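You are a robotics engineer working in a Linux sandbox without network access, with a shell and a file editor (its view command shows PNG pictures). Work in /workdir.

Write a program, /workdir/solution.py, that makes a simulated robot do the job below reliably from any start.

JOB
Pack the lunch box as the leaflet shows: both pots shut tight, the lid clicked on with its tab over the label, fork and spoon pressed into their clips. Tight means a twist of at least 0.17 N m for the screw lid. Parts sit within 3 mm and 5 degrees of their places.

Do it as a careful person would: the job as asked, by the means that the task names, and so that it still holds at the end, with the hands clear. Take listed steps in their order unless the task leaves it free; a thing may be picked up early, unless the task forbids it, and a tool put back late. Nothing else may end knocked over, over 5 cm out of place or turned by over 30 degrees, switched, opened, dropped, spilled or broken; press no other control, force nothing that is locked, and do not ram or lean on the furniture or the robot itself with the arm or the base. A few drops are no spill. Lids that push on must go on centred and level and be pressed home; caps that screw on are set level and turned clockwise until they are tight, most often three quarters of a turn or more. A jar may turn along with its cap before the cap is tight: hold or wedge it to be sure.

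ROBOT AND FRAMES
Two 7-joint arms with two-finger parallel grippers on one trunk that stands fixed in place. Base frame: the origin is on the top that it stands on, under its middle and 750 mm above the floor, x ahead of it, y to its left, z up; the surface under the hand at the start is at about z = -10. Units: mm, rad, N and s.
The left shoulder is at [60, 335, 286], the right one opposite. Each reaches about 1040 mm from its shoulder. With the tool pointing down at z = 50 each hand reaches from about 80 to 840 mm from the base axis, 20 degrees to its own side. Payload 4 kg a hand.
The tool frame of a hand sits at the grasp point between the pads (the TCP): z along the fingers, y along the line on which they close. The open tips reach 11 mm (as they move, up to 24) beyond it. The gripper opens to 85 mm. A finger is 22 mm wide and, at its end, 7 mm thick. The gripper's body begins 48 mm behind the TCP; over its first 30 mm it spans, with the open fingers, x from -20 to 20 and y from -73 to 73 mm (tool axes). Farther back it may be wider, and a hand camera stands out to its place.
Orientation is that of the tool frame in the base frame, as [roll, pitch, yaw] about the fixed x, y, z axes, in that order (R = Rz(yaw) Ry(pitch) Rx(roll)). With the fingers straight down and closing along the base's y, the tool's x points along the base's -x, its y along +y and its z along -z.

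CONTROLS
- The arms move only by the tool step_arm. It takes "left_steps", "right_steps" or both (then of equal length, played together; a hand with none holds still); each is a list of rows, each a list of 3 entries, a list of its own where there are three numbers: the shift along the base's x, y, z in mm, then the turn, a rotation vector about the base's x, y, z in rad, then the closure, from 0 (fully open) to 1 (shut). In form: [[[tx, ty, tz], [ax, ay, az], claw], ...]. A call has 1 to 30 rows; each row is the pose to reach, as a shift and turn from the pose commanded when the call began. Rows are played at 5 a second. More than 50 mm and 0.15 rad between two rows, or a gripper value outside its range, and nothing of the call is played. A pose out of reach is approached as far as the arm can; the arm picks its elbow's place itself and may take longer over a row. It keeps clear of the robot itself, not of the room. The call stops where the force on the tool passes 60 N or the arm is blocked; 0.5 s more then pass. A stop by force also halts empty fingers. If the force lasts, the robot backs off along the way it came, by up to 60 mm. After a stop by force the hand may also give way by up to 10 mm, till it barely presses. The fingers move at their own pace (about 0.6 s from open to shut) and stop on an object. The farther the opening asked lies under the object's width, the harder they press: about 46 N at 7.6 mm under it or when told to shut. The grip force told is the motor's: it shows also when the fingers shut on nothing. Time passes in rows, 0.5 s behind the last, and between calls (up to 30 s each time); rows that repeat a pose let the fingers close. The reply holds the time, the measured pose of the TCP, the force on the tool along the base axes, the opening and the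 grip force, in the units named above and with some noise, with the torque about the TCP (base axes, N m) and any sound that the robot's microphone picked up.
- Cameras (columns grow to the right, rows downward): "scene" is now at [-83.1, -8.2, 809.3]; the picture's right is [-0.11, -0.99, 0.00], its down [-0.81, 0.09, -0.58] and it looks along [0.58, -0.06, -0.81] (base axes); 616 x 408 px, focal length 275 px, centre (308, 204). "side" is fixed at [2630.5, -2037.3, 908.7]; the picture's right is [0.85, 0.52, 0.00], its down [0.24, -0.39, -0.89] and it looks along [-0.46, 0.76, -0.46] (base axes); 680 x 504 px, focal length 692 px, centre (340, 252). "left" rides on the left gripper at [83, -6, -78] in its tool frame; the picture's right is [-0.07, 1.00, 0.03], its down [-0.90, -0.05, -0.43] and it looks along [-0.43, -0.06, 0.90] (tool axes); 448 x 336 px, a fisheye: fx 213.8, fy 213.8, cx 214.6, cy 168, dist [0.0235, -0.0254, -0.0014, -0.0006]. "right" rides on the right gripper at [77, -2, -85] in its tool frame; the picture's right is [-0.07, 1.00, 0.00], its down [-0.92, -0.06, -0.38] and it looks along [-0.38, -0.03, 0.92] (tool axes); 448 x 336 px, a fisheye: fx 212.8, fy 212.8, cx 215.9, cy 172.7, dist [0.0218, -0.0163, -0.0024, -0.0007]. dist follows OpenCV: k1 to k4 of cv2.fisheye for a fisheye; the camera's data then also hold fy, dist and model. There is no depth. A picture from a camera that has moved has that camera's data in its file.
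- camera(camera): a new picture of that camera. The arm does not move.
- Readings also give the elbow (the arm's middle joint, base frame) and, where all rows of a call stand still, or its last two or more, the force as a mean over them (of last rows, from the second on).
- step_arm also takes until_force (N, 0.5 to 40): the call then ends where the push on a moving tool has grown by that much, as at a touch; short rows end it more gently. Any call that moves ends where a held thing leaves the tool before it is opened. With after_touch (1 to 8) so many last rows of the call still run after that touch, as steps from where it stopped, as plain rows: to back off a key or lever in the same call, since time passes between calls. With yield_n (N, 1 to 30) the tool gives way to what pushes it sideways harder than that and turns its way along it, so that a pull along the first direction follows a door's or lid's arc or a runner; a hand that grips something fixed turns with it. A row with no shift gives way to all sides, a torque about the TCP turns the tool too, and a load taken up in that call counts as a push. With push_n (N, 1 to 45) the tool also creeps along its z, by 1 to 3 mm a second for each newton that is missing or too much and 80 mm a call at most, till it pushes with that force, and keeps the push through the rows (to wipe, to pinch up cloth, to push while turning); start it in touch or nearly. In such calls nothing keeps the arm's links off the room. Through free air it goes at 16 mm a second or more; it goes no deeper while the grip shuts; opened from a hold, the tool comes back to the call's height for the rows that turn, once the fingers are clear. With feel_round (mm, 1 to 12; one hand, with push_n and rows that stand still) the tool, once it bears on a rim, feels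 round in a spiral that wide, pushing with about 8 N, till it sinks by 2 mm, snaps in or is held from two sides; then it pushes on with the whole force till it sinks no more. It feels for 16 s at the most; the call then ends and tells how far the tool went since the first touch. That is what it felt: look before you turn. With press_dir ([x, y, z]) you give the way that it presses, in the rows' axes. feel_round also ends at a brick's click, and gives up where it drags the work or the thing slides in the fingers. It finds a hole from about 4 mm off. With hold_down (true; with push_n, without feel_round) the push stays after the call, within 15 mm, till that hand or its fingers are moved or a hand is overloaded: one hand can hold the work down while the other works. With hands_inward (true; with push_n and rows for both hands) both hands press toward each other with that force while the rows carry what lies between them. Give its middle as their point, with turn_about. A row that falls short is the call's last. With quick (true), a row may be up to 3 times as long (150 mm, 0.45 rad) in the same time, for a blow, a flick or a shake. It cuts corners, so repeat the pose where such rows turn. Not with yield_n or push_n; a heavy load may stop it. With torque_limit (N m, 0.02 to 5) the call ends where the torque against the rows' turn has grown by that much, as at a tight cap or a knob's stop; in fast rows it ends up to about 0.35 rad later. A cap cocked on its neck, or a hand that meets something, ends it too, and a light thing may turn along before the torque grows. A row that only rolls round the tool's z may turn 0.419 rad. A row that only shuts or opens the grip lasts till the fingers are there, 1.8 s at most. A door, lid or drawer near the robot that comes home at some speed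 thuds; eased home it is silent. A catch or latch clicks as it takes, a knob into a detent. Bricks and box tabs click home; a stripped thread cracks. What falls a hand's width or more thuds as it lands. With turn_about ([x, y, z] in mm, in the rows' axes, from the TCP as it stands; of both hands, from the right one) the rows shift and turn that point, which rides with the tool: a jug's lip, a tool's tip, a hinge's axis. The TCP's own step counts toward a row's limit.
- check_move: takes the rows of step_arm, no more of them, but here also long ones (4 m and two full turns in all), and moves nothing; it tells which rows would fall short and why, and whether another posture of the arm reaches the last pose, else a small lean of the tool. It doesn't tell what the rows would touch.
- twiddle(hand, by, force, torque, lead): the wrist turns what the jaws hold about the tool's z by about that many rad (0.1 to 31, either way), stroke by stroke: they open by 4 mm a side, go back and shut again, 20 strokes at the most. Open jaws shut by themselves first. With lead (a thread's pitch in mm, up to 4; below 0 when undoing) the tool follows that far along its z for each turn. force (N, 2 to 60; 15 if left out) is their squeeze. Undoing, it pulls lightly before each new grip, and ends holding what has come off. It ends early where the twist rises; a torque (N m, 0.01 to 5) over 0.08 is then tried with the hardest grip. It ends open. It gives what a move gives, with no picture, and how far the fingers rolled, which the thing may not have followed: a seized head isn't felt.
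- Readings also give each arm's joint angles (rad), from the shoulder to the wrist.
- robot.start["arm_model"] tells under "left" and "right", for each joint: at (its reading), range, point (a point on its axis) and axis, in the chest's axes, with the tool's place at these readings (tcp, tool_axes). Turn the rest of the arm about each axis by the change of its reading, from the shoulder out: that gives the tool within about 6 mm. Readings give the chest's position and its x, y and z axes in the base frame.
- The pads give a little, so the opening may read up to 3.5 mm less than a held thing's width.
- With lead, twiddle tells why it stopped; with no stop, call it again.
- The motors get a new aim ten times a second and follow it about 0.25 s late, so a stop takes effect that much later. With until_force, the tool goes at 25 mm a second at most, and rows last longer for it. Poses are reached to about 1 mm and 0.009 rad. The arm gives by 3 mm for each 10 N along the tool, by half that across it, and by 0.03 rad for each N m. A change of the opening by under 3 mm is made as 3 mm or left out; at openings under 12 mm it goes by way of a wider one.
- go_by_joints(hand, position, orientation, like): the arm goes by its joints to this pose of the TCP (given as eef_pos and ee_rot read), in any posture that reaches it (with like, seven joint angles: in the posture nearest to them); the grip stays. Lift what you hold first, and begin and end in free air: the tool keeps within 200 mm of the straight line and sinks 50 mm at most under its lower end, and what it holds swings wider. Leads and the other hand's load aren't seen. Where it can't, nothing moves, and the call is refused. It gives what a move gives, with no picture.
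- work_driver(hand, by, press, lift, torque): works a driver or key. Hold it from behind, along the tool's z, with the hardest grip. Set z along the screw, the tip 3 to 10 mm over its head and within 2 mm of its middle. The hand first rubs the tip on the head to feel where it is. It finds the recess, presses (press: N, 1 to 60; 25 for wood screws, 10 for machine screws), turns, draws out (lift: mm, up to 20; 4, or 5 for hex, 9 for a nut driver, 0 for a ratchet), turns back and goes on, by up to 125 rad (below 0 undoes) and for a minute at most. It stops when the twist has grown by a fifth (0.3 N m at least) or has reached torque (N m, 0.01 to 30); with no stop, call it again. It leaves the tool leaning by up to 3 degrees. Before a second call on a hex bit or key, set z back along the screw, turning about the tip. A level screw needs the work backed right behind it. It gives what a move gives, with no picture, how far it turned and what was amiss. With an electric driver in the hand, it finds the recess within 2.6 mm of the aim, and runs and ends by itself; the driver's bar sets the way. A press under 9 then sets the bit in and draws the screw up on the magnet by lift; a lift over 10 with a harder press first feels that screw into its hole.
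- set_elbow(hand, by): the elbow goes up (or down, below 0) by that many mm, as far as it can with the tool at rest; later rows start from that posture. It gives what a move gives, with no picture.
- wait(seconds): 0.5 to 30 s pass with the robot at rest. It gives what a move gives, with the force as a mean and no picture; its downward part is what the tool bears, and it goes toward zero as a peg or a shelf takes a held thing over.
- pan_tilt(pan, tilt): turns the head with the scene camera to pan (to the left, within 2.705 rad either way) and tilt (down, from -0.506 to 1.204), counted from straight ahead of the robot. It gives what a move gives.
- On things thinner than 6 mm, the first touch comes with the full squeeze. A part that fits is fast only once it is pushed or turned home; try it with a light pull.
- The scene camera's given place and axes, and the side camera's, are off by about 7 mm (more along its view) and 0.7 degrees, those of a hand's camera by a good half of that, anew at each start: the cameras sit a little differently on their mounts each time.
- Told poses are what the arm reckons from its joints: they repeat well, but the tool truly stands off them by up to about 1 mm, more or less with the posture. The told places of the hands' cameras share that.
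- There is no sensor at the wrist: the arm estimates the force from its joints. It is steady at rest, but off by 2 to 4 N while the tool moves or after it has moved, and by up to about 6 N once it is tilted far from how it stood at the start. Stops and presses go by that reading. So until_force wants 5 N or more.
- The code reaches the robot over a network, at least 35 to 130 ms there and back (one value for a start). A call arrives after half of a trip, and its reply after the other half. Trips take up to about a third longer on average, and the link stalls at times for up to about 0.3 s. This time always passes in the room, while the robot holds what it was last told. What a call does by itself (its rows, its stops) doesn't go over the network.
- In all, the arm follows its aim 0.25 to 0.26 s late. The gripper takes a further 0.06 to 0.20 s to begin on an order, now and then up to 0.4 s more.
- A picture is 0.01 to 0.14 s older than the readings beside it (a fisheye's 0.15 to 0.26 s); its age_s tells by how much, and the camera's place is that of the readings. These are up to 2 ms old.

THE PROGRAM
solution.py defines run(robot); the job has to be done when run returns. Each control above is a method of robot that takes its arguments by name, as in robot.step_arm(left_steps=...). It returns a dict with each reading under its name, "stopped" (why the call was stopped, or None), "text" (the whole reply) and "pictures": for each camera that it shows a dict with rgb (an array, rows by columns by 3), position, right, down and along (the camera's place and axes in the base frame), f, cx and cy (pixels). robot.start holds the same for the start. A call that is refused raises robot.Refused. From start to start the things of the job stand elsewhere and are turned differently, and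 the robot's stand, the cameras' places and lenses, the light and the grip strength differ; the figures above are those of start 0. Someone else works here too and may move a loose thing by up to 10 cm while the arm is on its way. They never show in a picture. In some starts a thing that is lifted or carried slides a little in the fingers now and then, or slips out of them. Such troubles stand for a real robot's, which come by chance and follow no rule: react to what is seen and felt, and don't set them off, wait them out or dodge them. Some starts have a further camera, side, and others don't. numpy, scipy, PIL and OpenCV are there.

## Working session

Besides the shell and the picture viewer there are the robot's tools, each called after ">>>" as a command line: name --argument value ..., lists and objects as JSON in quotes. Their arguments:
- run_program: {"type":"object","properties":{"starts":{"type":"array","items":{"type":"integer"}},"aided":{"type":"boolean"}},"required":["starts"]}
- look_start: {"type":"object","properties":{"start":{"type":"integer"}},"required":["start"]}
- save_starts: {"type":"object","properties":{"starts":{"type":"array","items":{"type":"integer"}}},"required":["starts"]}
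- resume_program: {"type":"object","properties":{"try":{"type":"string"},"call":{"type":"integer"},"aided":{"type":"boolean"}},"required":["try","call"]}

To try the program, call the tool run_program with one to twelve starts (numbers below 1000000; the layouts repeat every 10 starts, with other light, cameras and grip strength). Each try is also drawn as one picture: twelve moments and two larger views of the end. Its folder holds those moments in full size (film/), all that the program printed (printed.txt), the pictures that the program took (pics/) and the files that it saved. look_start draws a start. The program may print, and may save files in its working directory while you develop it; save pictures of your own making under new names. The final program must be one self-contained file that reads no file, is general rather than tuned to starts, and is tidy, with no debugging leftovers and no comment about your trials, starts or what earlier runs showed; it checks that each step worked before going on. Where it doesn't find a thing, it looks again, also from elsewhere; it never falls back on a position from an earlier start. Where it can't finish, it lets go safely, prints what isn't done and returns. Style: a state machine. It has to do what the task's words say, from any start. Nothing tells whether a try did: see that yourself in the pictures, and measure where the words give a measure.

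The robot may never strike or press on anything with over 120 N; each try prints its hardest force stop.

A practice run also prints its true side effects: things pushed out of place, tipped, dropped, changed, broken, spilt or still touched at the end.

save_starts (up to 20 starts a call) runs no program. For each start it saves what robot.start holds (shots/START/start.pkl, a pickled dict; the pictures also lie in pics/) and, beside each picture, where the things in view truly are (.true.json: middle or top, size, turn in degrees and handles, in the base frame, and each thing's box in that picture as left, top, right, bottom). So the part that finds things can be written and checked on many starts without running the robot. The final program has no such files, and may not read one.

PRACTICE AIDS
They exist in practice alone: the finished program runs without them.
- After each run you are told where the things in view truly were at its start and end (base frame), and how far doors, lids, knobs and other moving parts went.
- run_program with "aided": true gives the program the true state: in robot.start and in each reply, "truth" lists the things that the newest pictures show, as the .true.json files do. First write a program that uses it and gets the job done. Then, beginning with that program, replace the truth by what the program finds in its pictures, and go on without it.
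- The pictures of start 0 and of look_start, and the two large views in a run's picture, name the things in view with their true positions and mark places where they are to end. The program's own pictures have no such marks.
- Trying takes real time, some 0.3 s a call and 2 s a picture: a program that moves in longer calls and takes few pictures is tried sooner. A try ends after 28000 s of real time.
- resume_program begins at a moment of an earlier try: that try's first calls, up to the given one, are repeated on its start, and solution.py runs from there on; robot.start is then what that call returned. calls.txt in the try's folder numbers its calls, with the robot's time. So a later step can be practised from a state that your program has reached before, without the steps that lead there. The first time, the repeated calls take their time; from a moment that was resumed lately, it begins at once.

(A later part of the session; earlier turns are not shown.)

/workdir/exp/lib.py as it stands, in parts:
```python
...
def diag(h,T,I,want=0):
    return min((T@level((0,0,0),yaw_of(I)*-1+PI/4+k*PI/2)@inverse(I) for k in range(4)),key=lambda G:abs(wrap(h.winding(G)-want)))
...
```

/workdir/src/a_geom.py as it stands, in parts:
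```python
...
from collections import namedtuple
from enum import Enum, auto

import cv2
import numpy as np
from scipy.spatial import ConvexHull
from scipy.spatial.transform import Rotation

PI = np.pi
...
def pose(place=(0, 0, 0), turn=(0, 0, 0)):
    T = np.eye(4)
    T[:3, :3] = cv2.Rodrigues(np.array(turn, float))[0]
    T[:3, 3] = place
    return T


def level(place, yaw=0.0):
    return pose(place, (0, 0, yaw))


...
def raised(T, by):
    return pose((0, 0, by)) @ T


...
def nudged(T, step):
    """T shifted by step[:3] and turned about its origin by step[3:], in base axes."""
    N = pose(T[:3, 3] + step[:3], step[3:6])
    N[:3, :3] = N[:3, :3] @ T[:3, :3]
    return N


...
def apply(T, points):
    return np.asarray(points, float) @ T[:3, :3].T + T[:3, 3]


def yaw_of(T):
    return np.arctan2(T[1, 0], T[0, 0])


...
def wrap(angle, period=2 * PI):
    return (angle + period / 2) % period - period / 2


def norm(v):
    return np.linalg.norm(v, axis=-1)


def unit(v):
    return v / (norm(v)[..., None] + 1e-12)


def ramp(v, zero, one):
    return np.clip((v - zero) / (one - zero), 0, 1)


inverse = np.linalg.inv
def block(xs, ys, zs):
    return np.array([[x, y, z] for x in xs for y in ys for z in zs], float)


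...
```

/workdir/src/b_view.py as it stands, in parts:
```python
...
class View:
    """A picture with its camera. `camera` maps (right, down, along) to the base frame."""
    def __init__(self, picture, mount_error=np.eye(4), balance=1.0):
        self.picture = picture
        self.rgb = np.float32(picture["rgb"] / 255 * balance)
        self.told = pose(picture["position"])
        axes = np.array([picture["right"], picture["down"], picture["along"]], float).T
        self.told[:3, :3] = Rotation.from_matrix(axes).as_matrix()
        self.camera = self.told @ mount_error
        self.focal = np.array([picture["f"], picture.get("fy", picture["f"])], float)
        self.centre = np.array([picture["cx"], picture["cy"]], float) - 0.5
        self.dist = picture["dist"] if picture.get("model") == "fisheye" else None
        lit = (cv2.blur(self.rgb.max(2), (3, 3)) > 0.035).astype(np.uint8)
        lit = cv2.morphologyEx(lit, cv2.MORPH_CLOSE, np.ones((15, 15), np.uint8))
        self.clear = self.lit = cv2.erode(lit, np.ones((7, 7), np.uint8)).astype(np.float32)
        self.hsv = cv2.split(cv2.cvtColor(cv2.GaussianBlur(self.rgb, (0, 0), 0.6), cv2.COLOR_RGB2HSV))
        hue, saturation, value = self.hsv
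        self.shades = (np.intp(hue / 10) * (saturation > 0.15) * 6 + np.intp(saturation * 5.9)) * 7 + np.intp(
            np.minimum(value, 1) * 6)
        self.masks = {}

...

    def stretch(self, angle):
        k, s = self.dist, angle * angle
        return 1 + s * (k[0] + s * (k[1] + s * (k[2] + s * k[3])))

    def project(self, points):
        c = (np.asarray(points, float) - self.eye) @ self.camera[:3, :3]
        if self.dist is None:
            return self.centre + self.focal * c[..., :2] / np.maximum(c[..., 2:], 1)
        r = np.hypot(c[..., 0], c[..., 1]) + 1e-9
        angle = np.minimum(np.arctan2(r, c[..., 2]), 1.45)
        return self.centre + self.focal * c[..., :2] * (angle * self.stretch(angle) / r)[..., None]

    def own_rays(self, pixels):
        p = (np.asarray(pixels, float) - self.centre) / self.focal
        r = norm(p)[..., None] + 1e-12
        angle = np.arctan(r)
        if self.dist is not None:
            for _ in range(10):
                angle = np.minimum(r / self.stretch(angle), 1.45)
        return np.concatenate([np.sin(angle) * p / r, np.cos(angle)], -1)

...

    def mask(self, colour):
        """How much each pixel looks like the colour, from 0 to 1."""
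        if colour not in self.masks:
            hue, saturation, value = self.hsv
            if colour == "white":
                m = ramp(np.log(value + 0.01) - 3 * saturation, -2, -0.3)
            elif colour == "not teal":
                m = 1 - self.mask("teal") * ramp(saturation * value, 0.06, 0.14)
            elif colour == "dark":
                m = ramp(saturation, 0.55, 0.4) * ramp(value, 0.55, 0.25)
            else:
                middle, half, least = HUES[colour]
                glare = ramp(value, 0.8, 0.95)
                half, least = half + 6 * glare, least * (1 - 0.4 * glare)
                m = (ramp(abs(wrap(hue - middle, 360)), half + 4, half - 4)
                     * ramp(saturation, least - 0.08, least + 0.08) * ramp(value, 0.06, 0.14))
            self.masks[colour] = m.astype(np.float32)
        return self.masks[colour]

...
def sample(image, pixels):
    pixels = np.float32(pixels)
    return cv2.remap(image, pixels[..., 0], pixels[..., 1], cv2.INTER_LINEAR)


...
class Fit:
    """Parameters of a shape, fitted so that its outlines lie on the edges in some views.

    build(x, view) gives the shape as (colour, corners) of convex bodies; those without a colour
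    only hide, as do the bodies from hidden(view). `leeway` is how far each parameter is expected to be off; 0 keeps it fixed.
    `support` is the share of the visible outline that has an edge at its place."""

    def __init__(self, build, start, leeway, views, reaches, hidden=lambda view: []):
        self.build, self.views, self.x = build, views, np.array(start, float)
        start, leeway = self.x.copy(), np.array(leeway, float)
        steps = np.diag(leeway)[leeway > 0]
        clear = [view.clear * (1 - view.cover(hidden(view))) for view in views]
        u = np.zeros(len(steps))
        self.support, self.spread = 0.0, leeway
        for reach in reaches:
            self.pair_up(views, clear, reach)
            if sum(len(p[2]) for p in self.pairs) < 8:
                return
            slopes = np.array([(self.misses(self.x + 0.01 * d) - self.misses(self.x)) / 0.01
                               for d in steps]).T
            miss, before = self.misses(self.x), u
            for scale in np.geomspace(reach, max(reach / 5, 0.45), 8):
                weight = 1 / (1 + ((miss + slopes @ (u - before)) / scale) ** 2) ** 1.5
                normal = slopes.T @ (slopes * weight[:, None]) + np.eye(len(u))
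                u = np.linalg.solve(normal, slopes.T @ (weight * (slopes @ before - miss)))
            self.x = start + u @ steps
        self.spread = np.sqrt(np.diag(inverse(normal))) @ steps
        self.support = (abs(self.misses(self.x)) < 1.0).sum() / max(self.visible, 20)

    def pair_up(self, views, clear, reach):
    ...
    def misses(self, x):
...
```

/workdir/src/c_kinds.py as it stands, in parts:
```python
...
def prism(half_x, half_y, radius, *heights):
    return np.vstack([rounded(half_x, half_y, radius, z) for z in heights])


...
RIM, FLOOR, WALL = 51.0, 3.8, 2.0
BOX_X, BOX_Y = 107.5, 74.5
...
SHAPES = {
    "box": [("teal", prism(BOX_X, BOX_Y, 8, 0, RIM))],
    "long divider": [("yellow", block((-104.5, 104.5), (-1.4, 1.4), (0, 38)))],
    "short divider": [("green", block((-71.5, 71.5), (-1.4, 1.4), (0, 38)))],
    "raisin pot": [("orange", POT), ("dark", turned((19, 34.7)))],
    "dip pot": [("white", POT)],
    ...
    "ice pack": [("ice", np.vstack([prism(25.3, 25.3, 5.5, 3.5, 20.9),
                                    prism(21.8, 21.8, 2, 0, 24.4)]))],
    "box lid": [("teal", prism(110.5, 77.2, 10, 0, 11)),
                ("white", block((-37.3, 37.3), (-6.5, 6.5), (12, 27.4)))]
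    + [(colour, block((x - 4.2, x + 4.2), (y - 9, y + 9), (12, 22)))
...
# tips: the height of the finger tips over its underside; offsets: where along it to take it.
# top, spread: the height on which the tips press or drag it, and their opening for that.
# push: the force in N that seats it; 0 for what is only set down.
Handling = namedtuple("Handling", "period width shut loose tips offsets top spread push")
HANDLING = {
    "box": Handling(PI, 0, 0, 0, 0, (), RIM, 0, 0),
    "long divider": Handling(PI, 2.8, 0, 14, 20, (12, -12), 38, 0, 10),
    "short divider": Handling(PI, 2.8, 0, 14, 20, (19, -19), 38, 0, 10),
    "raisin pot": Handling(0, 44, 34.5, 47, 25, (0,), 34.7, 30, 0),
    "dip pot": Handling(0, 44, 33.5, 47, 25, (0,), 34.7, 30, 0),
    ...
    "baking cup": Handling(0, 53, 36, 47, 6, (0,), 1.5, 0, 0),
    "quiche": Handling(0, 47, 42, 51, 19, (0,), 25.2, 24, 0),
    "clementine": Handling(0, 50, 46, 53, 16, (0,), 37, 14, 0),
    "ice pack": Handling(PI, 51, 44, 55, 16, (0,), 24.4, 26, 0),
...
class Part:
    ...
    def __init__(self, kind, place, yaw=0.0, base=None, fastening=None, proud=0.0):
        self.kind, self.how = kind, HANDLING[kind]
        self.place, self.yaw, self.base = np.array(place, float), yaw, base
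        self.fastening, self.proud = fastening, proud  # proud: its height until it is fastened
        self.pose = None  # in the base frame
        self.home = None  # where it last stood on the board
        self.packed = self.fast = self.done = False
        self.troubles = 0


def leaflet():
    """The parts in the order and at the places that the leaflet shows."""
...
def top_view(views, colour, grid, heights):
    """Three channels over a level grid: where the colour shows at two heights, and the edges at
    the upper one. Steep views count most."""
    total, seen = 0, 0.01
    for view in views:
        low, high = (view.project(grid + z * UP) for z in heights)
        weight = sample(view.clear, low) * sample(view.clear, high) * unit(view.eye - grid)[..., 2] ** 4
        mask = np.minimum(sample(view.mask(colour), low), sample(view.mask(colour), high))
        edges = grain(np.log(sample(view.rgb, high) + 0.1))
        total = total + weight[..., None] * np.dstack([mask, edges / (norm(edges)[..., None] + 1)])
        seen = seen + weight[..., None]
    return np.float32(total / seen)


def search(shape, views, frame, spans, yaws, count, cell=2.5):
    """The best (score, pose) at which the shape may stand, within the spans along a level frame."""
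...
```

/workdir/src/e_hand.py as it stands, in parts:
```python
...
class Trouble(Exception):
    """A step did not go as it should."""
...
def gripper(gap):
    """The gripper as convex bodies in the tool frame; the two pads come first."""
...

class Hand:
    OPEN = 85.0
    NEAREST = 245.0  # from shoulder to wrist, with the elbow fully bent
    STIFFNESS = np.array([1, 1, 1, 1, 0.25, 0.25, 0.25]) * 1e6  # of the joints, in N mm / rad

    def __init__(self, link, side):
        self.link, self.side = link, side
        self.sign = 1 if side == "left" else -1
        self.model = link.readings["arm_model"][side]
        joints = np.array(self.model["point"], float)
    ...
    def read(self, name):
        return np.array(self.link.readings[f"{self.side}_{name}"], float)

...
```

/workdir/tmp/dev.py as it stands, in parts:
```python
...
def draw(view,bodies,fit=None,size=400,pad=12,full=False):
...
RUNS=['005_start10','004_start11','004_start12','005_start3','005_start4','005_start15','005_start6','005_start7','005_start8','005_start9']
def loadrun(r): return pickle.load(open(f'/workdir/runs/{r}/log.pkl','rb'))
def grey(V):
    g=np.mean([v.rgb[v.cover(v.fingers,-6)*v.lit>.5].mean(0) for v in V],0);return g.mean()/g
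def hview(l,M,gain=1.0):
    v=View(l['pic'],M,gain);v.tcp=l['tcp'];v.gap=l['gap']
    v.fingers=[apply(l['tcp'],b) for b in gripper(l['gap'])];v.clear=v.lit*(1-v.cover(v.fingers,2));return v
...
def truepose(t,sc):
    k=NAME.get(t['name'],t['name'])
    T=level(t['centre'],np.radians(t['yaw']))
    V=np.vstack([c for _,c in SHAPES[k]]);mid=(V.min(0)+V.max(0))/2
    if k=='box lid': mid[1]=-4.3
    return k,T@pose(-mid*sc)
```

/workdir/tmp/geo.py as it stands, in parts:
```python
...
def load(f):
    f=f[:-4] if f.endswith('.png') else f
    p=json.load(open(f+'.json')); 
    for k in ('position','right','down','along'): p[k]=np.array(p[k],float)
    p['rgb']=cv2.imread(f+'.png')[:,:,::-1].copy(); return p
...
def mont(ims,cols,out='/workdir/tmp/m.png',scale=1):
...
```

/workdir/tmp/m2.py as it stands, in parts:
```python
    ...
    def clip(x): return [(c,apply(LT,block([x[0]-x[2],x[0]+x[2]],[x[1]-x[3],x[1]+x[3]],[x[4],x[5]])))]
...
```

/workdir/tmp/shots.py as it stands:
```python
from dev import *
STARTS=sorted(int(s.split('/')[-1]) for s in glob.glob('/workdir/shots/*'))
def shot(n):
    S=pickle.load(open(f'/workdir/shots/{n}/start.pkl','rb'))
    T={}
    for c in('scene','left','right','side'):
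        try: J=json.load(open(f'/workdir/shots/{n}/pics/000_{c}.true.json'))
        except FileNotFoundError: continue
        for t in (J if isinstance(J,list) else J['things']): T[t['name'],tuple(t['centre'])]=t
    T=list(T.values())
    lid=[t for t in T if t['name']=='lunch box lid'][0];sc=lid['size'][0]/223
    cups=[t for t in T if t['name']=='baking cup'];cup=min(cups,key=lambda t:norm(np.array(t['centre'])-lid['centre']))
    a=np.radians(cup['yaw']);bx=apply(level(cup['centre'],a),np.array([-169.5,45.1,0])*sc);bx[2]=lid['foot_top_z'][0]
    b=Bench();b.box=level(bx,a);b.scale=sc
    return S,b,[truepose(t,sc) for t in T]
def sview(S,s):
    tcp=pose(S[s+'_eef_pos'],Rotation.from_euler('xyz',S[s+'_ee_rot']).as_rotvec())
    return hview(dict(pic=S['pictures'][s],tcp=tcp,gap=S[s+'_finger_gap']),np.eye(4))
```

View /workdir/tmp/m.png

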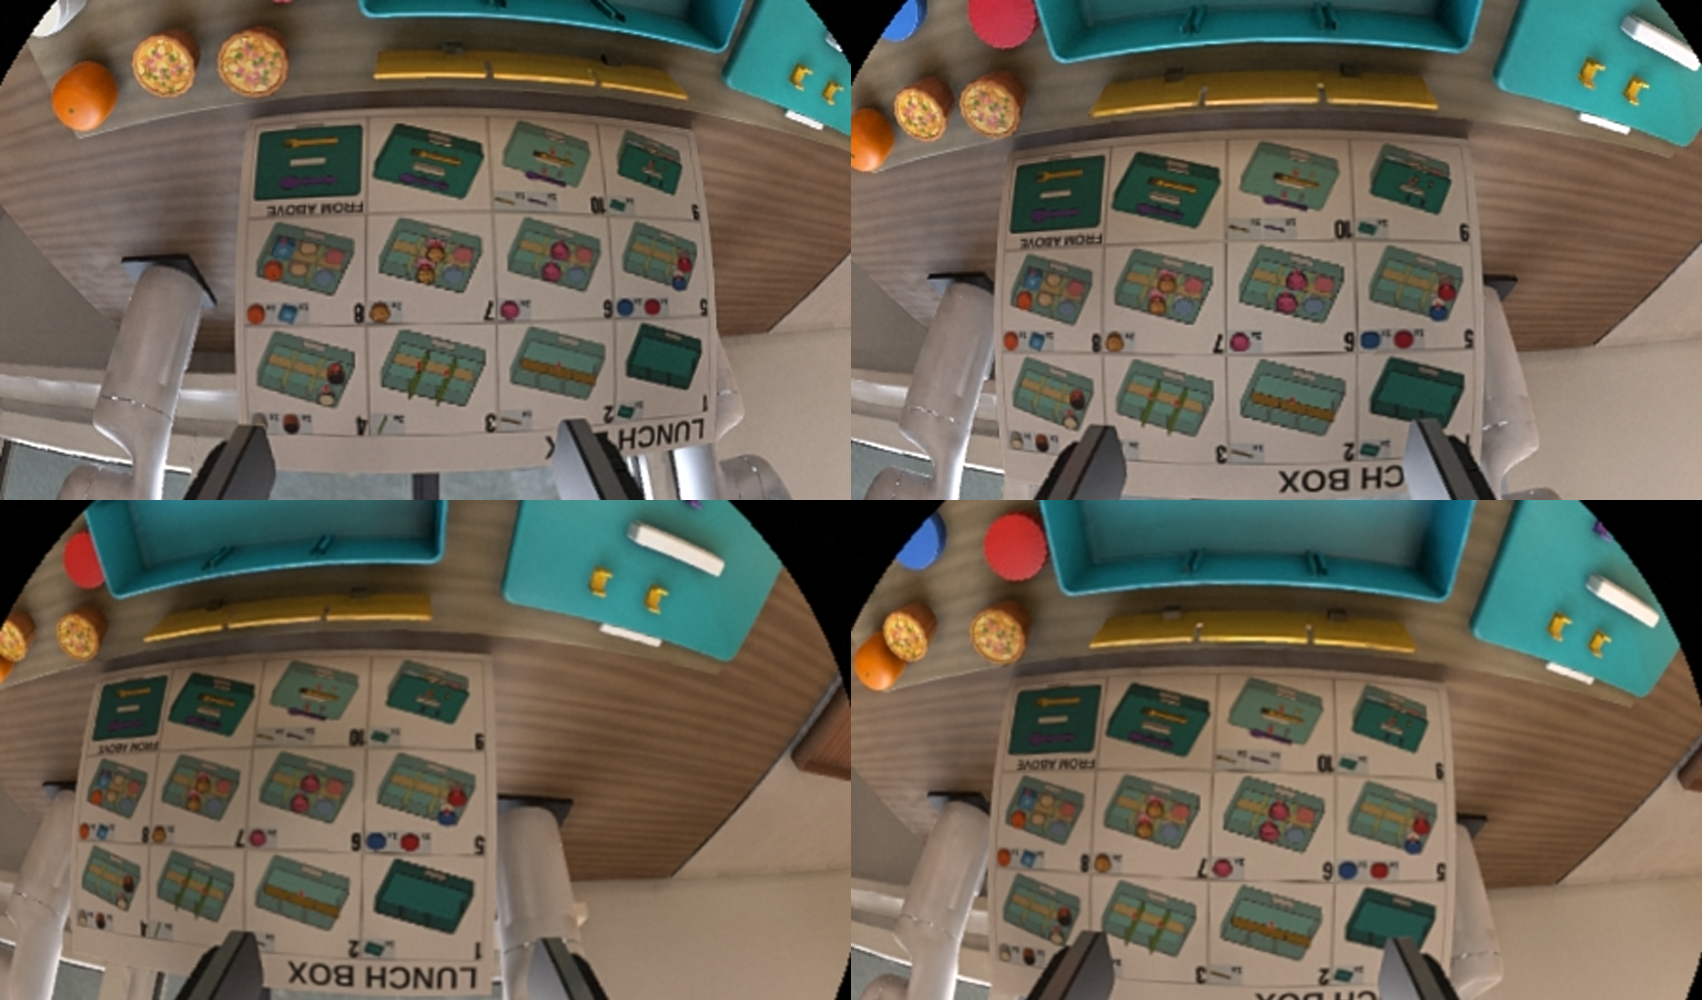

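View /workdir/tmp/m2.png

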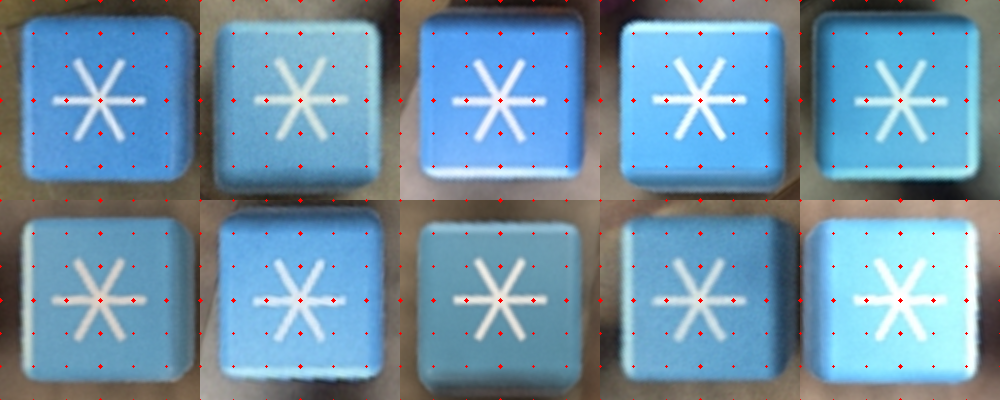

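```bash
cd /workdir/tmp && cat > t19.py <<'E'
from shots import *
ims=[]
for n in range(10):
    S,b,TT=shot(n);ims.append(S['pictures']['scene']['rgb'])
    P=np.array([T[:3,3] for k,T in TT])
    print(n,'box',b.box[:3,3].round(),round(np.degrees(yaw_of(b.box))),'ymax',P[P[:,1].argmax()].round(),'ymin',P[P[:,1].argmin()].round(),'x',P[:,0].min().round(),P[:,0].max().round(),S['left_eef_pos'],S['right_eef_pos'])
mont(ims,4,scale=.75)
E
python3 t19.py
```

```text
0 box [ 484. -130.    2.] 94 ymax [483. 206.   2.] ymin [ 630. -395.    9.] x 349.0 630.0 [443.2, 125.0, 289.2] [415.6, -198.2, 353.6]
1 box [434. -64.   7.] 126 ymax [270. 228.   7.] ymin [ 550. -302.    7.] x 161.0 700.0 [427.3, 170.1, 318.8] [485.0, -245.0, 275.2]
2 box [ 465. -114.    3.] 95 ymax [458. 246.   4.] ymin [ 454. -381.    4.] x 302.0 607.0 [401.8, 223.9, 317.5] [360.7, -109.9, 352.6]
3 box [474. -62.   3.] 93 ymax [517. 298.   3.] ymin [ 612. -355.   11.] x 348.0 612.0 [529.4, 336.5, 267.0] [440.8, -131.4, 281.1]
4 box [470. -85.   3.] 98 ymax [469. 259.   3.] ymin [ 632. -345.   11.] x 302.0 632.0 [425.4, 172.4, 327.8] [416.6, -195.0, 357.3]
5 box [447.   3.   5.] 98 ymax [424. 354.   5.] ymin [ 443. -278.    6.] x 300.0 610.0 [372.7, 269.7, 330.7] [375.2, -30.1, 299.4]
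6 box [437. -54.   2.] 127 ymax [266. 253.   2.] ymin [ 561. -277.    2.] x 165.0 712.0 [421.7, 181.4, 353.1] [440.1, -134.6, 313.7]
7 box [465. -34.   5.] 96 ymax [459. 330.   6.] ymin [ 622. -302.   13.] x 319.0 622.0 [382.0, 256.5, 350.6] [445.7, -114.0, 307.2]
8 box [451. -13.   6.] 98 ymax [445. 342.   6.] ymin [ 626. -287.   14.] x 306.0 626.0 [400.6, 225.5, 309.6] [450.8, -91.1, 303.4]
9 box [437. -55.   8.] 78 ymax [479. 296.   9.] ymin [ 499. -334.   16.] x 323.0 599.0 [471.3, 270.8, 278.5] [447.2, -107.6, 288.4]
```

View /workdir/tmp/m.png

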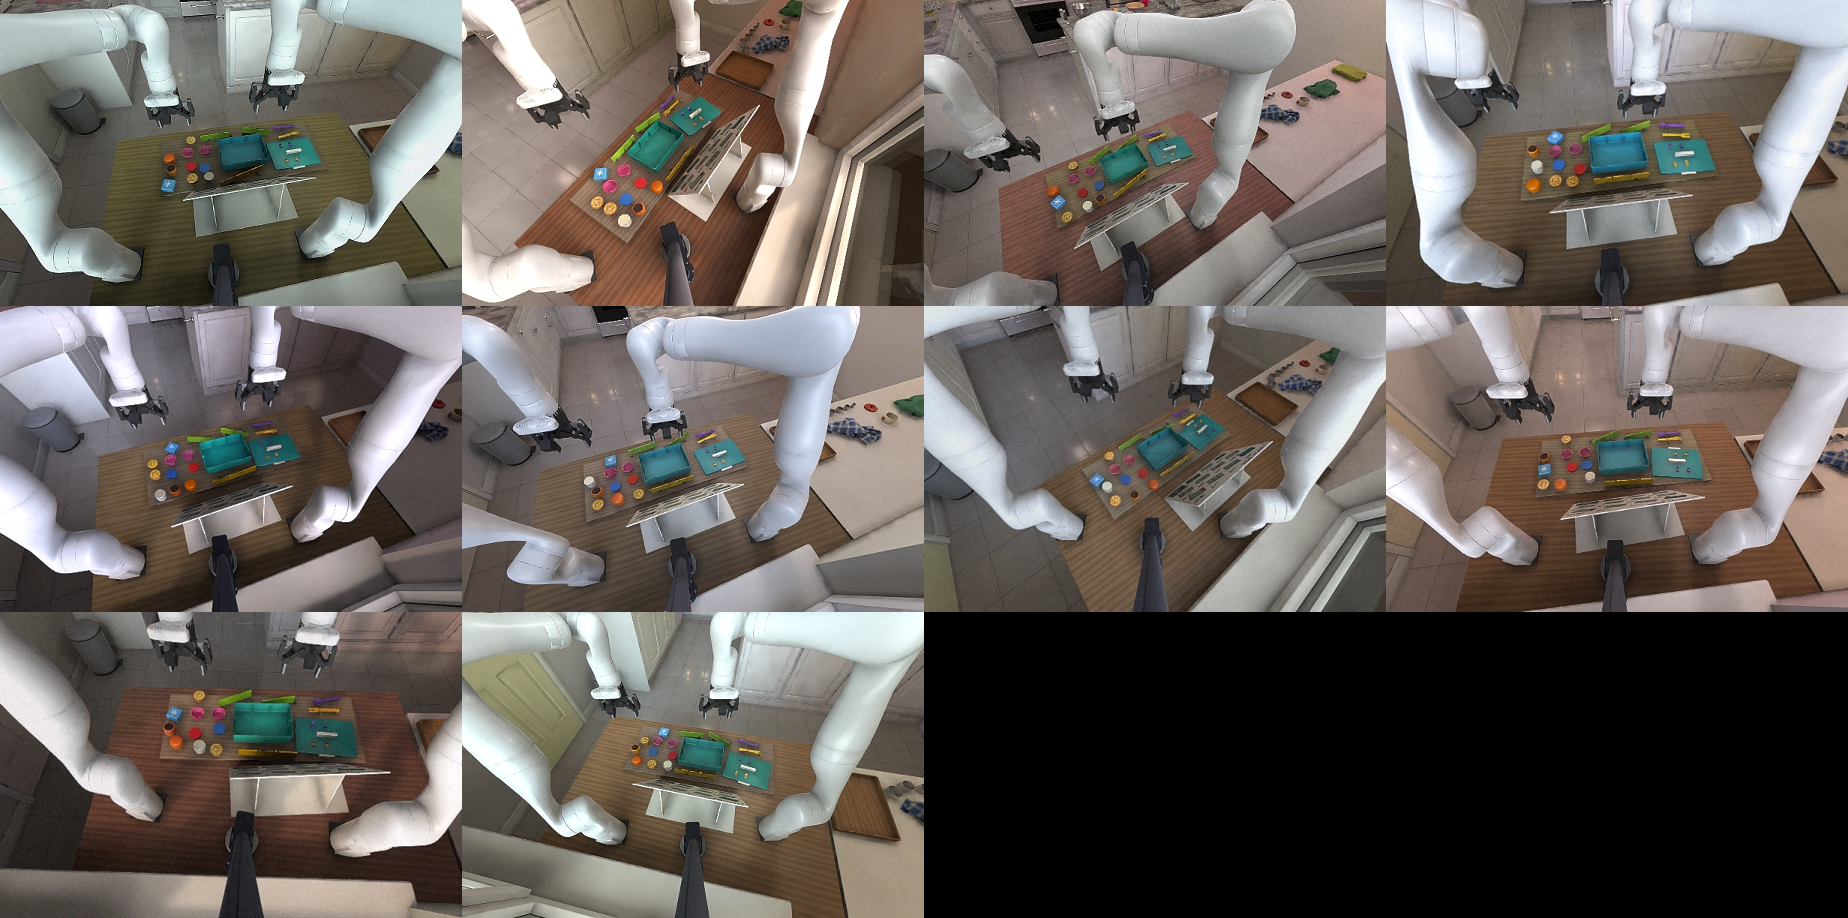

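```bash
cd /workdir && cat > src/f_bench.py <<'E'


# ---------------------------------------------------------------------------
# What is known of the board and the things on it
# ---------------------------------------------------------------------------

class Relief:
    """The heights of the obstacles about a place, each widened by several margins."""

    CELL, SIZE = 0.5, 640
    MARGINS = {0.5: 8.0, 3: 2.0, 6: 0.7, 10: 0.2}  # with the cost of each mm by which one is entered

    def __init__(self, middle, ground, bodies):
        self.middle = middle[:2]
        heights = np.full((self.SIZE, self.SIZE), ground + 1.5, np.float32)
        for corners in sorted(bodies, key=lambda corners: corners[:, 2].max()):
            cv2.fillConvexPoly(heights, cv2.convexHull(self.cells(corners)), corners[:, 2].max())
        self.layers = np.dstack([
            cv2.dilate(heights, cv2.getStructuringElement(cv2.MORPH_ELLIPSE, (int(2 * m / self.CELL) + 1,) * 2))
            for m in self.MARGINS])

    def cells(self, points):
        return np.int32(np.round((points[:, :2] - self.middle) / self.CELL + self.SIZE / 2))

    def overlaps(self, T, gaps):
        """For each margin, how much higher the hand would have to be at these openings."""
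        points = apply(T, np.vstack([skin(round(gap)) for gap in gaps]))
        columns, rows = self.cells(points).clip(0, self.SIZE - 1).T
        return (self.layers[rows, columns] - points[:, 2:]).max(0).clip(0)

    def crowding(self, T, gaps):
        return self.overlaps(T, gaps).clip(0, 30) @ list(self.MARGINS.values())


class Bench:
    SEEN = 0.42  # the least merit of a fit at which a thing counts as seen

    def __init__(self):
        self.parts = leaflet()
        self.lid = next(part for part in self.parts if part.kind == "box lid")
        self.box, self.scale = None, 1.0
        self.rear = None  # the leaflet leans back from behind this y of the box's first place
        self.first_place = None

    @property
    def ground(self):
        return self.box[2, 3]

    @property
    def cruise(self):
        """The height of the TCP at which an empty hand clears everything."""
        return self.ground + 112

    def bodies(self, kind, T):
        return [(colour, apply(T, corners * self.scale)) for colour, corners in SHAPES[kind]]

    def solids(self, kind, T):
        return [corners for _, corners in self.bodies(kind, T)]

    def rider(self, part):
        """The part that sits on this one, if any."""
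        return next((other for other in self.parts if other.packed and other.base is part), None)

    def goal(self, part):
        base = self.box if part.base is None else part.base.pose
        return base @ level(part.place * self.scale, part.yaw)

    def error(self, part):
        """The step from where the part is to the nearest of its goals that look alike."""
        goal, period = self.goal(part), part.how.period
        turn = wrap(yaw_of(goal) - yaw_of(part.pose), period) if period else 0
        return np.r_[(goal - part.pose)[:2, 3], 0, 0, 0, turn]

    def move_box(self, box):
        for part in self.parts:
            if part.packed:
                part.pose = box @ inverse(self.box) @ part.pose
        self.box = box

    def move_part(self, part, T):
        """A lid takes along what it sits on."""
        if part.packed and part is self.lid:
            self.move_box(T @ inverse(part.pose) @ self.box)
        elif part.packed and "lid" in part.kind:
            part.base.pose = level(np.r_[T[:2, 3], part.base.pose[2, 3]])
        part.pose = T

    def lies_on(self, kind, T, place):
        outline = cv2.convexHull(np.float32(np.vstack(self.solids(kind, T))[:, :2]))
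        return cv2.pointPolygonTest(outline, (float(place[0]), float(place[1])), True) > -3

    def over_box(self, T):
        return self.lies_on("box", self.box, T[:3, 3])

    def walls(self):
        """The walls of the box as (pose, corners); y is across each."""
        walls = []
        for k, (half, out) in enumerate(((BOX_X, BOX_Y), (BOX_Y, BOX_X)) * 2):
            T = self.box @ level((0, 0, 0), k * PI / 2) @ pose((0, out * self.scale, 0))
            walls.append((T, apply(T, block((-half, half), (-WALL, 0), (0, RIM)) * self.scale)))
        return walls

    def screens(self, view, T):
        """The walls and dividers that stand between the camera and a part."""
        dividers = [(part.pose, self.solids(part.kind, part.pose)[0])
                    for part in self.parts if part.packed and "divider" in part.kind]
        between = []
        for wall, corners in self.walls() + dividers:
            eye, part = apply(inverse(wall), [view.eye, T[:3, 3]])[:, 1]
            if eye * part < 0 and abs(part) > 8 and T[2, 3] < corners[:, 2].max() - 15:
                between.append(corners)
        return between

    def relief(self, T, without):
        """What a hand may meet near T, apart from one part and what that sits on."""
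        bodies = [corners for _, corners in self.walls()]
        bodies += [apply(self.first_place, block((-260, 260), (self.rear + z / 2, self.rear + 200), (z + 20,)))
                   for z in range(0, 260, 20)]
        for part in self.parts:
            if part.pose is not None and part is not without and part is not without.base:
                bodies += self.solids(part.kind, part.pose)
        return Relief(T[:3, 3], self.ground, bodies)

    def mark_leaflet(self):
        corners = np.vstack([c for part in self.parts for c in self.solids(part.kind, part.pose)])
        self.first_place, self.rear = self.box, apply(inverse(self.box), corners)[:, 1].max() + 12

    # Measuring

    def refine(self, kind, T, views, hidden=()):
        """The merit and the pose of a thing that lies near T."""
        turn = 0.08 if kind == "box" or HANDLING[kind].period else 0
        lift, pitch = (3, 0.05) if kind in ("fork", "spoon") and not self.over_box(T) else (0, 0)
        fit = Fit(lambda x, view: self.bodies(kind, T @ pose(x[:3], x[3:])), np.zeros(6),
                  (5, 5, lift, 0, pitch, turn), views, (8, 4, 2, 2),
                  lambda view: list(hidden) + (self.screens(view, T) if kind != "box" else []))
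        return fit.merit, T @ pose(fit.x[:3], fit.x[3:])

    def guesses(self, kind, views, frame, spans, count):
        period = PI if kind == "box" else HANDLING[kind].period
        radius = norm(np.vstack(self.solids(kind, np.eye(4)))[:, :2]).max()
        yaws = np.arange(0, period, min(0.2, 5 / radius)) if period else [0]
        return search(self.bodies(kind, np.eye(4)), views, frame, spans, yaws, count)

    def candidates(self, kind, views, frame, spans, count, hidden=()):
        """The (merit, pose) at which the thing may lie, within the spans along a level frame."""
        found = []
        for score, T in self.guesses(kind, views, frame, spans, count):
            steep = sorted(views, key=lambda view: -view.sight(T[:3, 3]))[:4]
            for turn in (0, PI / 2) if kind == "ice pack" else (0, PI) if kind == "box lid" else (0,):
                if score > 0.12:
                    found.append(self.refine(kind, T @ level((0, 0, 0), turn), steep, hidden))
        return sorted(found, key=lambda candidate: -candidate[0])

    def track(self, kind, T, views, span, hidden=()):
        """The pose of a thing that should lie at T, or else within the span; None if it doesn't."""
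        found = [self.refine(kind, T, views, hidden)]
        if found[0][0] < 0.6:
            frame = level(T[:3, 3], yaw_of(T) - PI / 2)
            found += self.candidates(kind, views, frame, (span, span), 2, hidden)
        merit, T = max(found, key=lambda candidate: candidate[0])
        return T if merit > self.SEEN else None

    def track_box(self, views, hidden=()):
        kind, T = ("box lid", self.lid.pose) if self.lid.packed else ("box", self.box)
        found = self.track(kind, T, views, 120, hidden)
        if found is None:
            raise Trouble("the box is not where it was")
        self.move_box(found @ inverse(T) @ self.box)

    def take_stock(self, views):
        """Gives each part that has no place the best candidate that is not something else."""
        kinds = sorted({part.kind for part in self.parts if part.pose is None})
        found = [(merit, kind, T) for kind in kinds for merit, T in self.candidates(
            kind, views, raised(self.box, 6 * (kind in ("fork", "spoon"))), (470, 260),
            3 if HANDLING[kind].period else 7)]
        for merit, kind, T in sorted(found, key=lambda candidate: -candidate[0]):
            part = next((part for part in self.parts if part.kind == kind and part.pose is None), None)
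            taken = self.over_box(T) or any(self.lies_on(other.kind, other.pose, T[:3, 3])
                                            for other in self.parts if other.pose is not None)
            if part and merit > self.SEEN and not taken:
                part.pose = T
E
python3 - <<'E'
p='/workdir/src/b_view.py';s=open(p).read()
s=s.replace("        self.picture = picture\n","")
a=s.index("    def own_rays(");b=s.index("    def mask(")
s=s[:a]+'''    def sight(self, points):
        """How well places are seen, from 0 to 1: best from straight above."""
        points = np.array(points, ndmin=3)
        return np.squeeze(sample(self.clear, self.project(points)) * unit(self.eye - points)[..., 2] ** 4)

'''+s[b:]
s=s.replace('''    def stretch(self, angle):
        k, s = self.dist, angle * angle
        return 1 + s * (k[0] + s * (k[1] + s * (k[2] + s * k[3])))

''','')
s=s.replace('''        return self.centre + self.focal * c[..., :2] * (angle * self.stretch(angle) / r)[..., None]''','''        bent = angle * np.polyval([*self.dist[::-1], 1], angle * angle)
        return self.centre + self.focal * c[..., :2] * (bent / r)[..., None]''')
s=s.replace("self.support, self.spread = 0.0, leeway","self.merit = 0.0")
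s=s.replace('''        self.spread = np.sqrt(np.diag(inverse(normal))) @ steps
        self.support = (abs(self.misses(self.x)) < 1.0).sum() / max(self.visible, 20)
''','''        support = (abs(self.misses(self.x)) < 1.1).sum() / max(self.visible, 20)
        self.merit = support * ramp(np.mean(self.tints + [0.5] * 5), 0.03, 0.3)
''')
s=s.replace('''    only hide, as do the bodies from hidden(view). `leeway` is how far each parameter is expected to be off; 0 keeps it fixed.
    `support` is the share of the visible outline that has an edge at its place."""''','''    only hide, as do the bodies from hidden(view). `leeway` is how far each parameter is expected
    to be off; 0 keeps it fixed. `merit` is the share of the visible outline that has an edge at its
    place, and less where the colour inside is wrong."""''')
open(p,'w').write(s)
p='/workdir/src/c_kinds.py';s=open(p).read()
s=s.replace('''                                    prism(21.8, 21.8, 2, 0, 24.4)]))],''','''                                    prism(21.8, 21.8, 2, 0, 24.4)]))]
    + [("white", apply(level((0, 0, 24.6), k * PI / 3), block((-14, 14), (-1.2, 1.2), (0,))))
       for k in range(3)],''')
s=s.replace('''    "box": Handling(PI, 0, 0, 0, 0, (), RIM, 0, 0),\n''','')
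s=s.replace('''"quiche": Handling(0, 47, 42, 51, 19, (0,), 25.2, 24, 0)''','''"quiche": Handling(0, 47, 42, 51, 19, (0,), None, 0, 0)''').replace("(0,), 37, 14, 0)","(0,), None, 0, 0)")
s=s.replace("# top, spread: the height on which the tips press or drag it, and their opening for that.","# top, spread: the height on which the tips may press or drag it, and their opening for that.")
s=s.replace('''        self.home = None  # where it last stood on the board
        self.packed = self.fast = self.done = False
        self.troubles = 0''','''        self.packed = self.fast = False
        self.tries = self.corrections = 0''')
s=s.replace('''        weight = sample(view.clear, low) * sample(view.clear, high) * unit(view.eye - grid)[..., 2] ** 4''','''        weight = sample(view.clear, low) * sample(view.clear, high) * unit(view.eye - grid)[..., 2] ** 4''')
open(p,'w').write(s)
p='/workdir/src/e_hand.py';s=open(p).read()
s=s.replace('''class Hand:
''','''@lru_cache(maxsize=None)
def skin(gap):
    """Points all over the gripper and its camera, in the tool frame."""
    camera = block((38, 78, 118), (-32, 0, 32), (-120, -58))
    points = [np.linspace(body[:, None], body[None], 9).reshape(-1, 3) for body in gripper(gap) + [camera]]
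    points = np.vstack(points)
    return points[np.unique(np.round(points / (2, 1, 2)), axis=0, return_index=True)[1]]


class Hand:
''')
open(p,'w').write(s)
p='/workdir/src/a_geom.py';s=open(p).read()
s=s.replace("from enum import Enum, auto\n","from enum import Enum, auto\nfrom functools import lru_cache\n").replace("from scipy.spatial import ConvexHull\n","")
open(p,'w').write(s)
E
cd tmp && cat > t20.py <<'E'
from shots import *
import collections
CAL=pickle.load(open('cal2.pkl','rb'))
print(len(skin(50)))
_c=Bench.candidates
def cand(self,kind,*a,**k):
    r=_c(self,kind,*a,**k);self.C[kind]=r;return r
Bench.candidates=cand
R=collections.defaultdict(list)
for r in RUNS:
    D=loadrun(r);b=Bench();b.box=D['box'];b.scale=D['scale'];V=[];b.C={}
    for s in('left','right'):
        LL=[l for l in D['log'] if l['side']==s];g=grey([hview(LL[k],CAL[r,s]) for k in range(4)]);V+=[hview(LL[k],CAL[r,s],g) for k in range(4)]
    TT=[truepose(t,b.scale) for t in D['truth']]
    t0=time.time();b.take_stock(V);out=[]
    for p in b.parts:
        if p.pose is None: out.append(p.kind+' MISSING');continue
        P=min((P for k,P in TT if k==p.kind),key=lambda P:norm((P-p.pose)[:2,3]));d=norm((P-p.pose)[:2,3]);a=np.degrees(wrap(yaw_of(P)-yaw_of(p.pose),p.how.period or 1e-6))
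        if d>3.5 or abs(a)>3: out.append('%s %.1f %.0f'%(p.kind,d,a))
    print(r,round(time.time()-t0,1),out)
    for kind,C in b.C.items():
        per=HANDLING[kind].period or 1e-6
        ok=lambda T,P:norm((P-T)[:2,3])<6 and abs(wrap(yaw_of(P)-yaw_of(T),per))<.2
        good=min(max([m for m,T in C if ok(T,P)]+[0]) for k,P in TT if k==kind)
        bad=max([m for m,T in C if not any(ok(T,P) for k,P in TT if k==kind)]+[0])
        R[kind].append('%2d/%2d'%(good*99,bad*99))
for k in R: print(f'{k:14s}','  '.join(R[k]))
E
python3 t20.py
```

```text
5674
005_start10 17.5 []
004_start11 17.9 ['long divider 37.9 0']
004_start12 17.9 []
005_start3 18.4 []
005_start4 17.9 []
005_start15 18.1 []
005_start6 17.6 []
005_start7 18.0 []
005_start8 18.9 []
005_start9 17.9 []
baking cup     99/32  74/39  70/41  92/33  84/37  96/33  68/36  93/33  73/38  81/35
box lid        90/83  88/79  87/79  87/79  90/81  89/80  84/76  90/81  89/80  88/79
clementine     93/42  89/37  93/48  89/38  98/47  99/49  94/37  92/48  86/42  93/42
dip pot        93/24  74/55  74/24  90/38  68/25  99/17  83/56  93/30  74/33  85/41
fork           91/64  92/63  97/60  94/50  95/66  94/55  97/60  93/63  93/63  93/62
ice pack       66/62  70/54  74/56  86/58  82/57  82/59  67/55  77/58  69/57  72/58
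long divider   92/78  46/61  64/43  92/77  97/48  94/79  58/48  91/77  82/72  74/49
quiche         90/78  73/71  88/59  82/77  93/75  80/59  82/81  80/71  75/20  86/83
raisin pot     78/61  63/57  78/71  75/63  76/55  80/48  74/61  70/50  57/75  74/75
screw lid      95/74  81/ 4  98/58  78/22  93/54  93/64  90/66  96/63  91/67  92/58
short divider  92/66  95/77  97/68  96/71  96/74  96/75  93/69  95/75  95/69  87/66
snap lid       90/38  79/37  83/44  84/34  89/37  79/30  88/47  90/46  92/38  88/32
spoon          83/45  86/53  94/60  96/61  94/70  84/53  78/52  85/49  95/53  82/52
```

```bash
cd /workdir && python3 - <<'E'
p='/workdir/src/f_bench.py';s=open(p).read()
a=s.index("    def candidates(");b=s.index("    def track_box(")
s=s[:a]+'''    def candidates(self, kind, views, frame, spans, count, hidden=()):
        """The (rank, pose) at which the thing may lie, within the spans along a level frame."""
        found = []
        for score, T in self.guesses(kind, views, frame, spans, count):
            steep = sorted(views, key=lambda view: -view.sight(T[:3, 3]))[:4]
            for turn in (0, PI / 2) if kind == "ice pack" else (0,):
                if score > 0.12:
                    merit, fitted = self.refine(kind, T @ level((0, 0, 0), turn), steep, hidden)
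                    found += [(merit + score, fitted)] * int(merit > self.SEEN)
        return sorted(found, key=lambda candidate: -candidate[0])

    def find_near(self, kind, T, views, span, hidden=()):
        """The pose of a thing within the span about T, turned as little as may be; or None."""
        period = PI if kind == "box" else HANDLING[kind].period
        for _, found in self.candidates(kind, views, level(T[:3, 3], yaw_of(T)), (span, span), 2, hidden):
            turn = yaw_of(found) - yaw_of(T)
            return found @ level((0, 0, 0), (wrap(turn, period) if period else 0) - turn)
        return None

    def track(self, kind, T, views, span, hidden=()):
        """The pose of a thing that should still lie at T, or else within the span; or None."""
        merit, found = self.refine(kind, T, views, hidden)
        return found if merit > 0.6 else self.find_near(kind, T, views, span, hidden)

'''+s[b:]
s=s.replace('''        found = [(merit, kind, T) for kind in kinds for merit, T in self.candidates(''','''        found = [(rank, kind, T) for kind in kinds for rank, T in self.candidates(''')
s=s.replace("for merit, kind, T in sorted(found","for _, kind, T in sorted(found").replace("if part and merit > self.SEEN and not taken","if part and not taken")
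open(p,'w').write(s)
E
cd tmp && python3 t20.py & cd /workdir/tmp && cat > t21.py <<'E'
from shots import *
E=[]
for n in STARTS:
    S,b,TT=shot(n);v=View(S['pictures']['scene']);B=Bench();F=level((480,0,3));t0=time.time()
    sl,lid=B.guesses('box lid',[v],F,(380,600),1)[0]
    G=B.guesses('box',[v],F,(380,600),6)
    C=[(s,T) for s,T in G if norm((T-lid)[:3,3])>140]
    L=[T for k,T in TT if k=='box lid'][0]
    s,T=C[0] if C else (0,F)
    e=(norm((lid-L)[:2,3]),norm((T-b.box)[:2,3]),np.degrees(wrap(yaw_of(T)-yaw_of(b.box),PI)),sl,s,norm((G[0][1]-b.box)[:2,3]),time.time()-t0);E.append(e)
    if e[0]>30 or e[1]>25 or e[5]>25: print(n,np.array(e))
print(np.percentile(E,[0,10,50,90,100],0))
E
python3 t21.py; wait
```

```text
5674
005_start10 18.3 []
004_start11 17.6 ['long divider 37.9 0']
004_start12 17.6 []
005_start3 17.5 []
005_start4 15.6 []
005_start15 14.6 []
005_start6 14.9 []
005_start7 14.9 []
005_start8 14.6 []
005_start9 14.2 []
baking cup     173/ 0  148/ 0  139/ 0  165/ 0  161/ 0  172/ 0  135/ 0  162/ 0  147/ 0  150/ 0
box lid        144/70  143/70  144/72  147/72  150/74  149/72  142/73  149/81  146/74  145/76
clementine     159/69  142/ 0  155/67  150/ 0  170/67  171/72  141/ 0  147/73  140/61  149/67
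dip pot        155/ 0  114/84  118/ 0  138/ 0  108/ 0  161/ 0  128/75  147/ 0  119/ 0  137/ 0
fork           157/123  176/130  177/119  169/108  172/123  169/114  169/115  166/120  172/120  162/118
ice pack       117/113  120/104  129/111  142/115  142/117  138/115  117/105  134/116  120/108  125/111
long divider   160/132  111/113  122/92  155/129  164/102  168/134  114/91  159/133  151/128  145/108
quiche         161/120  140/129  152/96  137/114  168/136  140/127  132/112  124/109  133/ 0  153/122
raisin pot     114/104  84/97  106/112  115/110  108/99  113/85  105/101  108/83  90/116  111/117
screw lid      172/143  151/ 0  172/124  155/ 0  171/89  168/132  158/130  177/122  170/106  159/97
short divider  161/118  164/127  164/121  163/124  161/125  167/131  152/117  156/127  163/124  157/117
snap lid       167/ 0  157/ 0  154/91  169/ 0  171/ 0  160/ 0  165/96  169/84  167/ 0  167/ 0
spoon          158/92  168/103  173/113  172/112  171/119  162/103  149/100  163/95  166/97  152/100
Still running in the background as job /tmp/bash_jobs.1000/1668c5ffaaa5 (pid 4230).
```

```bash
cd /workdir/tmp; cat /tmp/bash_jobs.1000/1668c5ffaaa5/stdout | tail -8; cat /tmp/bash_jobs.1000/1668c5ffaaa5/stderr; ps aux | grep t21 | head -3; cat > t22.py <<'E'
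from dev import *
CAL=pickle.load(open('cal2.pkl','rb'));ims=[]
for r in (RUNS[1],RUNS[6]):
    D=loadrun(r);b=Bench();b.box=D['box'];b.scale=D['scale'];V=[]
    for s in('left','right'):
        LL=[l for l in D['log'] if l['side']==s];g=grey([hview(LL[k],CAL[r,s]) for k in range(4)]);V+=[hview(LL[k],CAL[r,s],g) for k in range(4)]
    kind='long divider';T=[T for k,T in [truepose(t,b.scale) for t in D['truth']] if k==kind][0]
    V=sorted(V, key=lambda view: -view.sight(T[:3, 3]))[:4]
    fit = Fit(lambda x, view: b.bodies(kind, nudged(T,x)), np.zeros(6),(5,5,0,0,0,.08),V,(8,4,2,2),lambda v:b.screens(v,T));print(fit.x,fit.merit)
    ims+=[draw(v,b.bodies(kind,nudged(T,fit.x)),fit,size=400) for v in V]
mont(ims,4)
E
python3 t22.py
```

```text
ice pack       117/113  120/104  129/111  142/115  142/117  138/115  117/105  134/116  120/108  125/111
long divider   160/132  111/113  122/92  155/129  164/102  168/134  114/91  159/133  151/128  145/108
quiche         161/120  140/129  152/96  137/114  168/136  140/127  132/112  124/109  133/ 0  153/122
raisin pot     114/104  84/97  106/112  115/110  108/99  113/85  105/101  108/83  90/116  111/117
screw lid      172/143  151/ 0  172/124  155/ 0  171/89  168/132  158/130  177/122  170/106  159/97
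short divider  161/118  164/127  164/121  163/124  161/125  167/131  152/117  156/127  163/124  157/117
snap lid       167/ 0  157/ 0  154/91  169/ 0  171/ 0  160/ 0  165/96  169/84  167/ 0  167/ 0
spoon          158/92  168/103  173/113  172/112  171/119  162/103  149/100  163/95  166/97  152/100
agent     4263  0.0  0.0   4320  2700 ?        S    19:25   0:00 grep t21
[-0.04 -0.5   0.    0.    0.   -0.  ] 0.8219584569732937
[ 0.89  0.72  0.    0.    0.   -0.01] 0.5982404692082112
```

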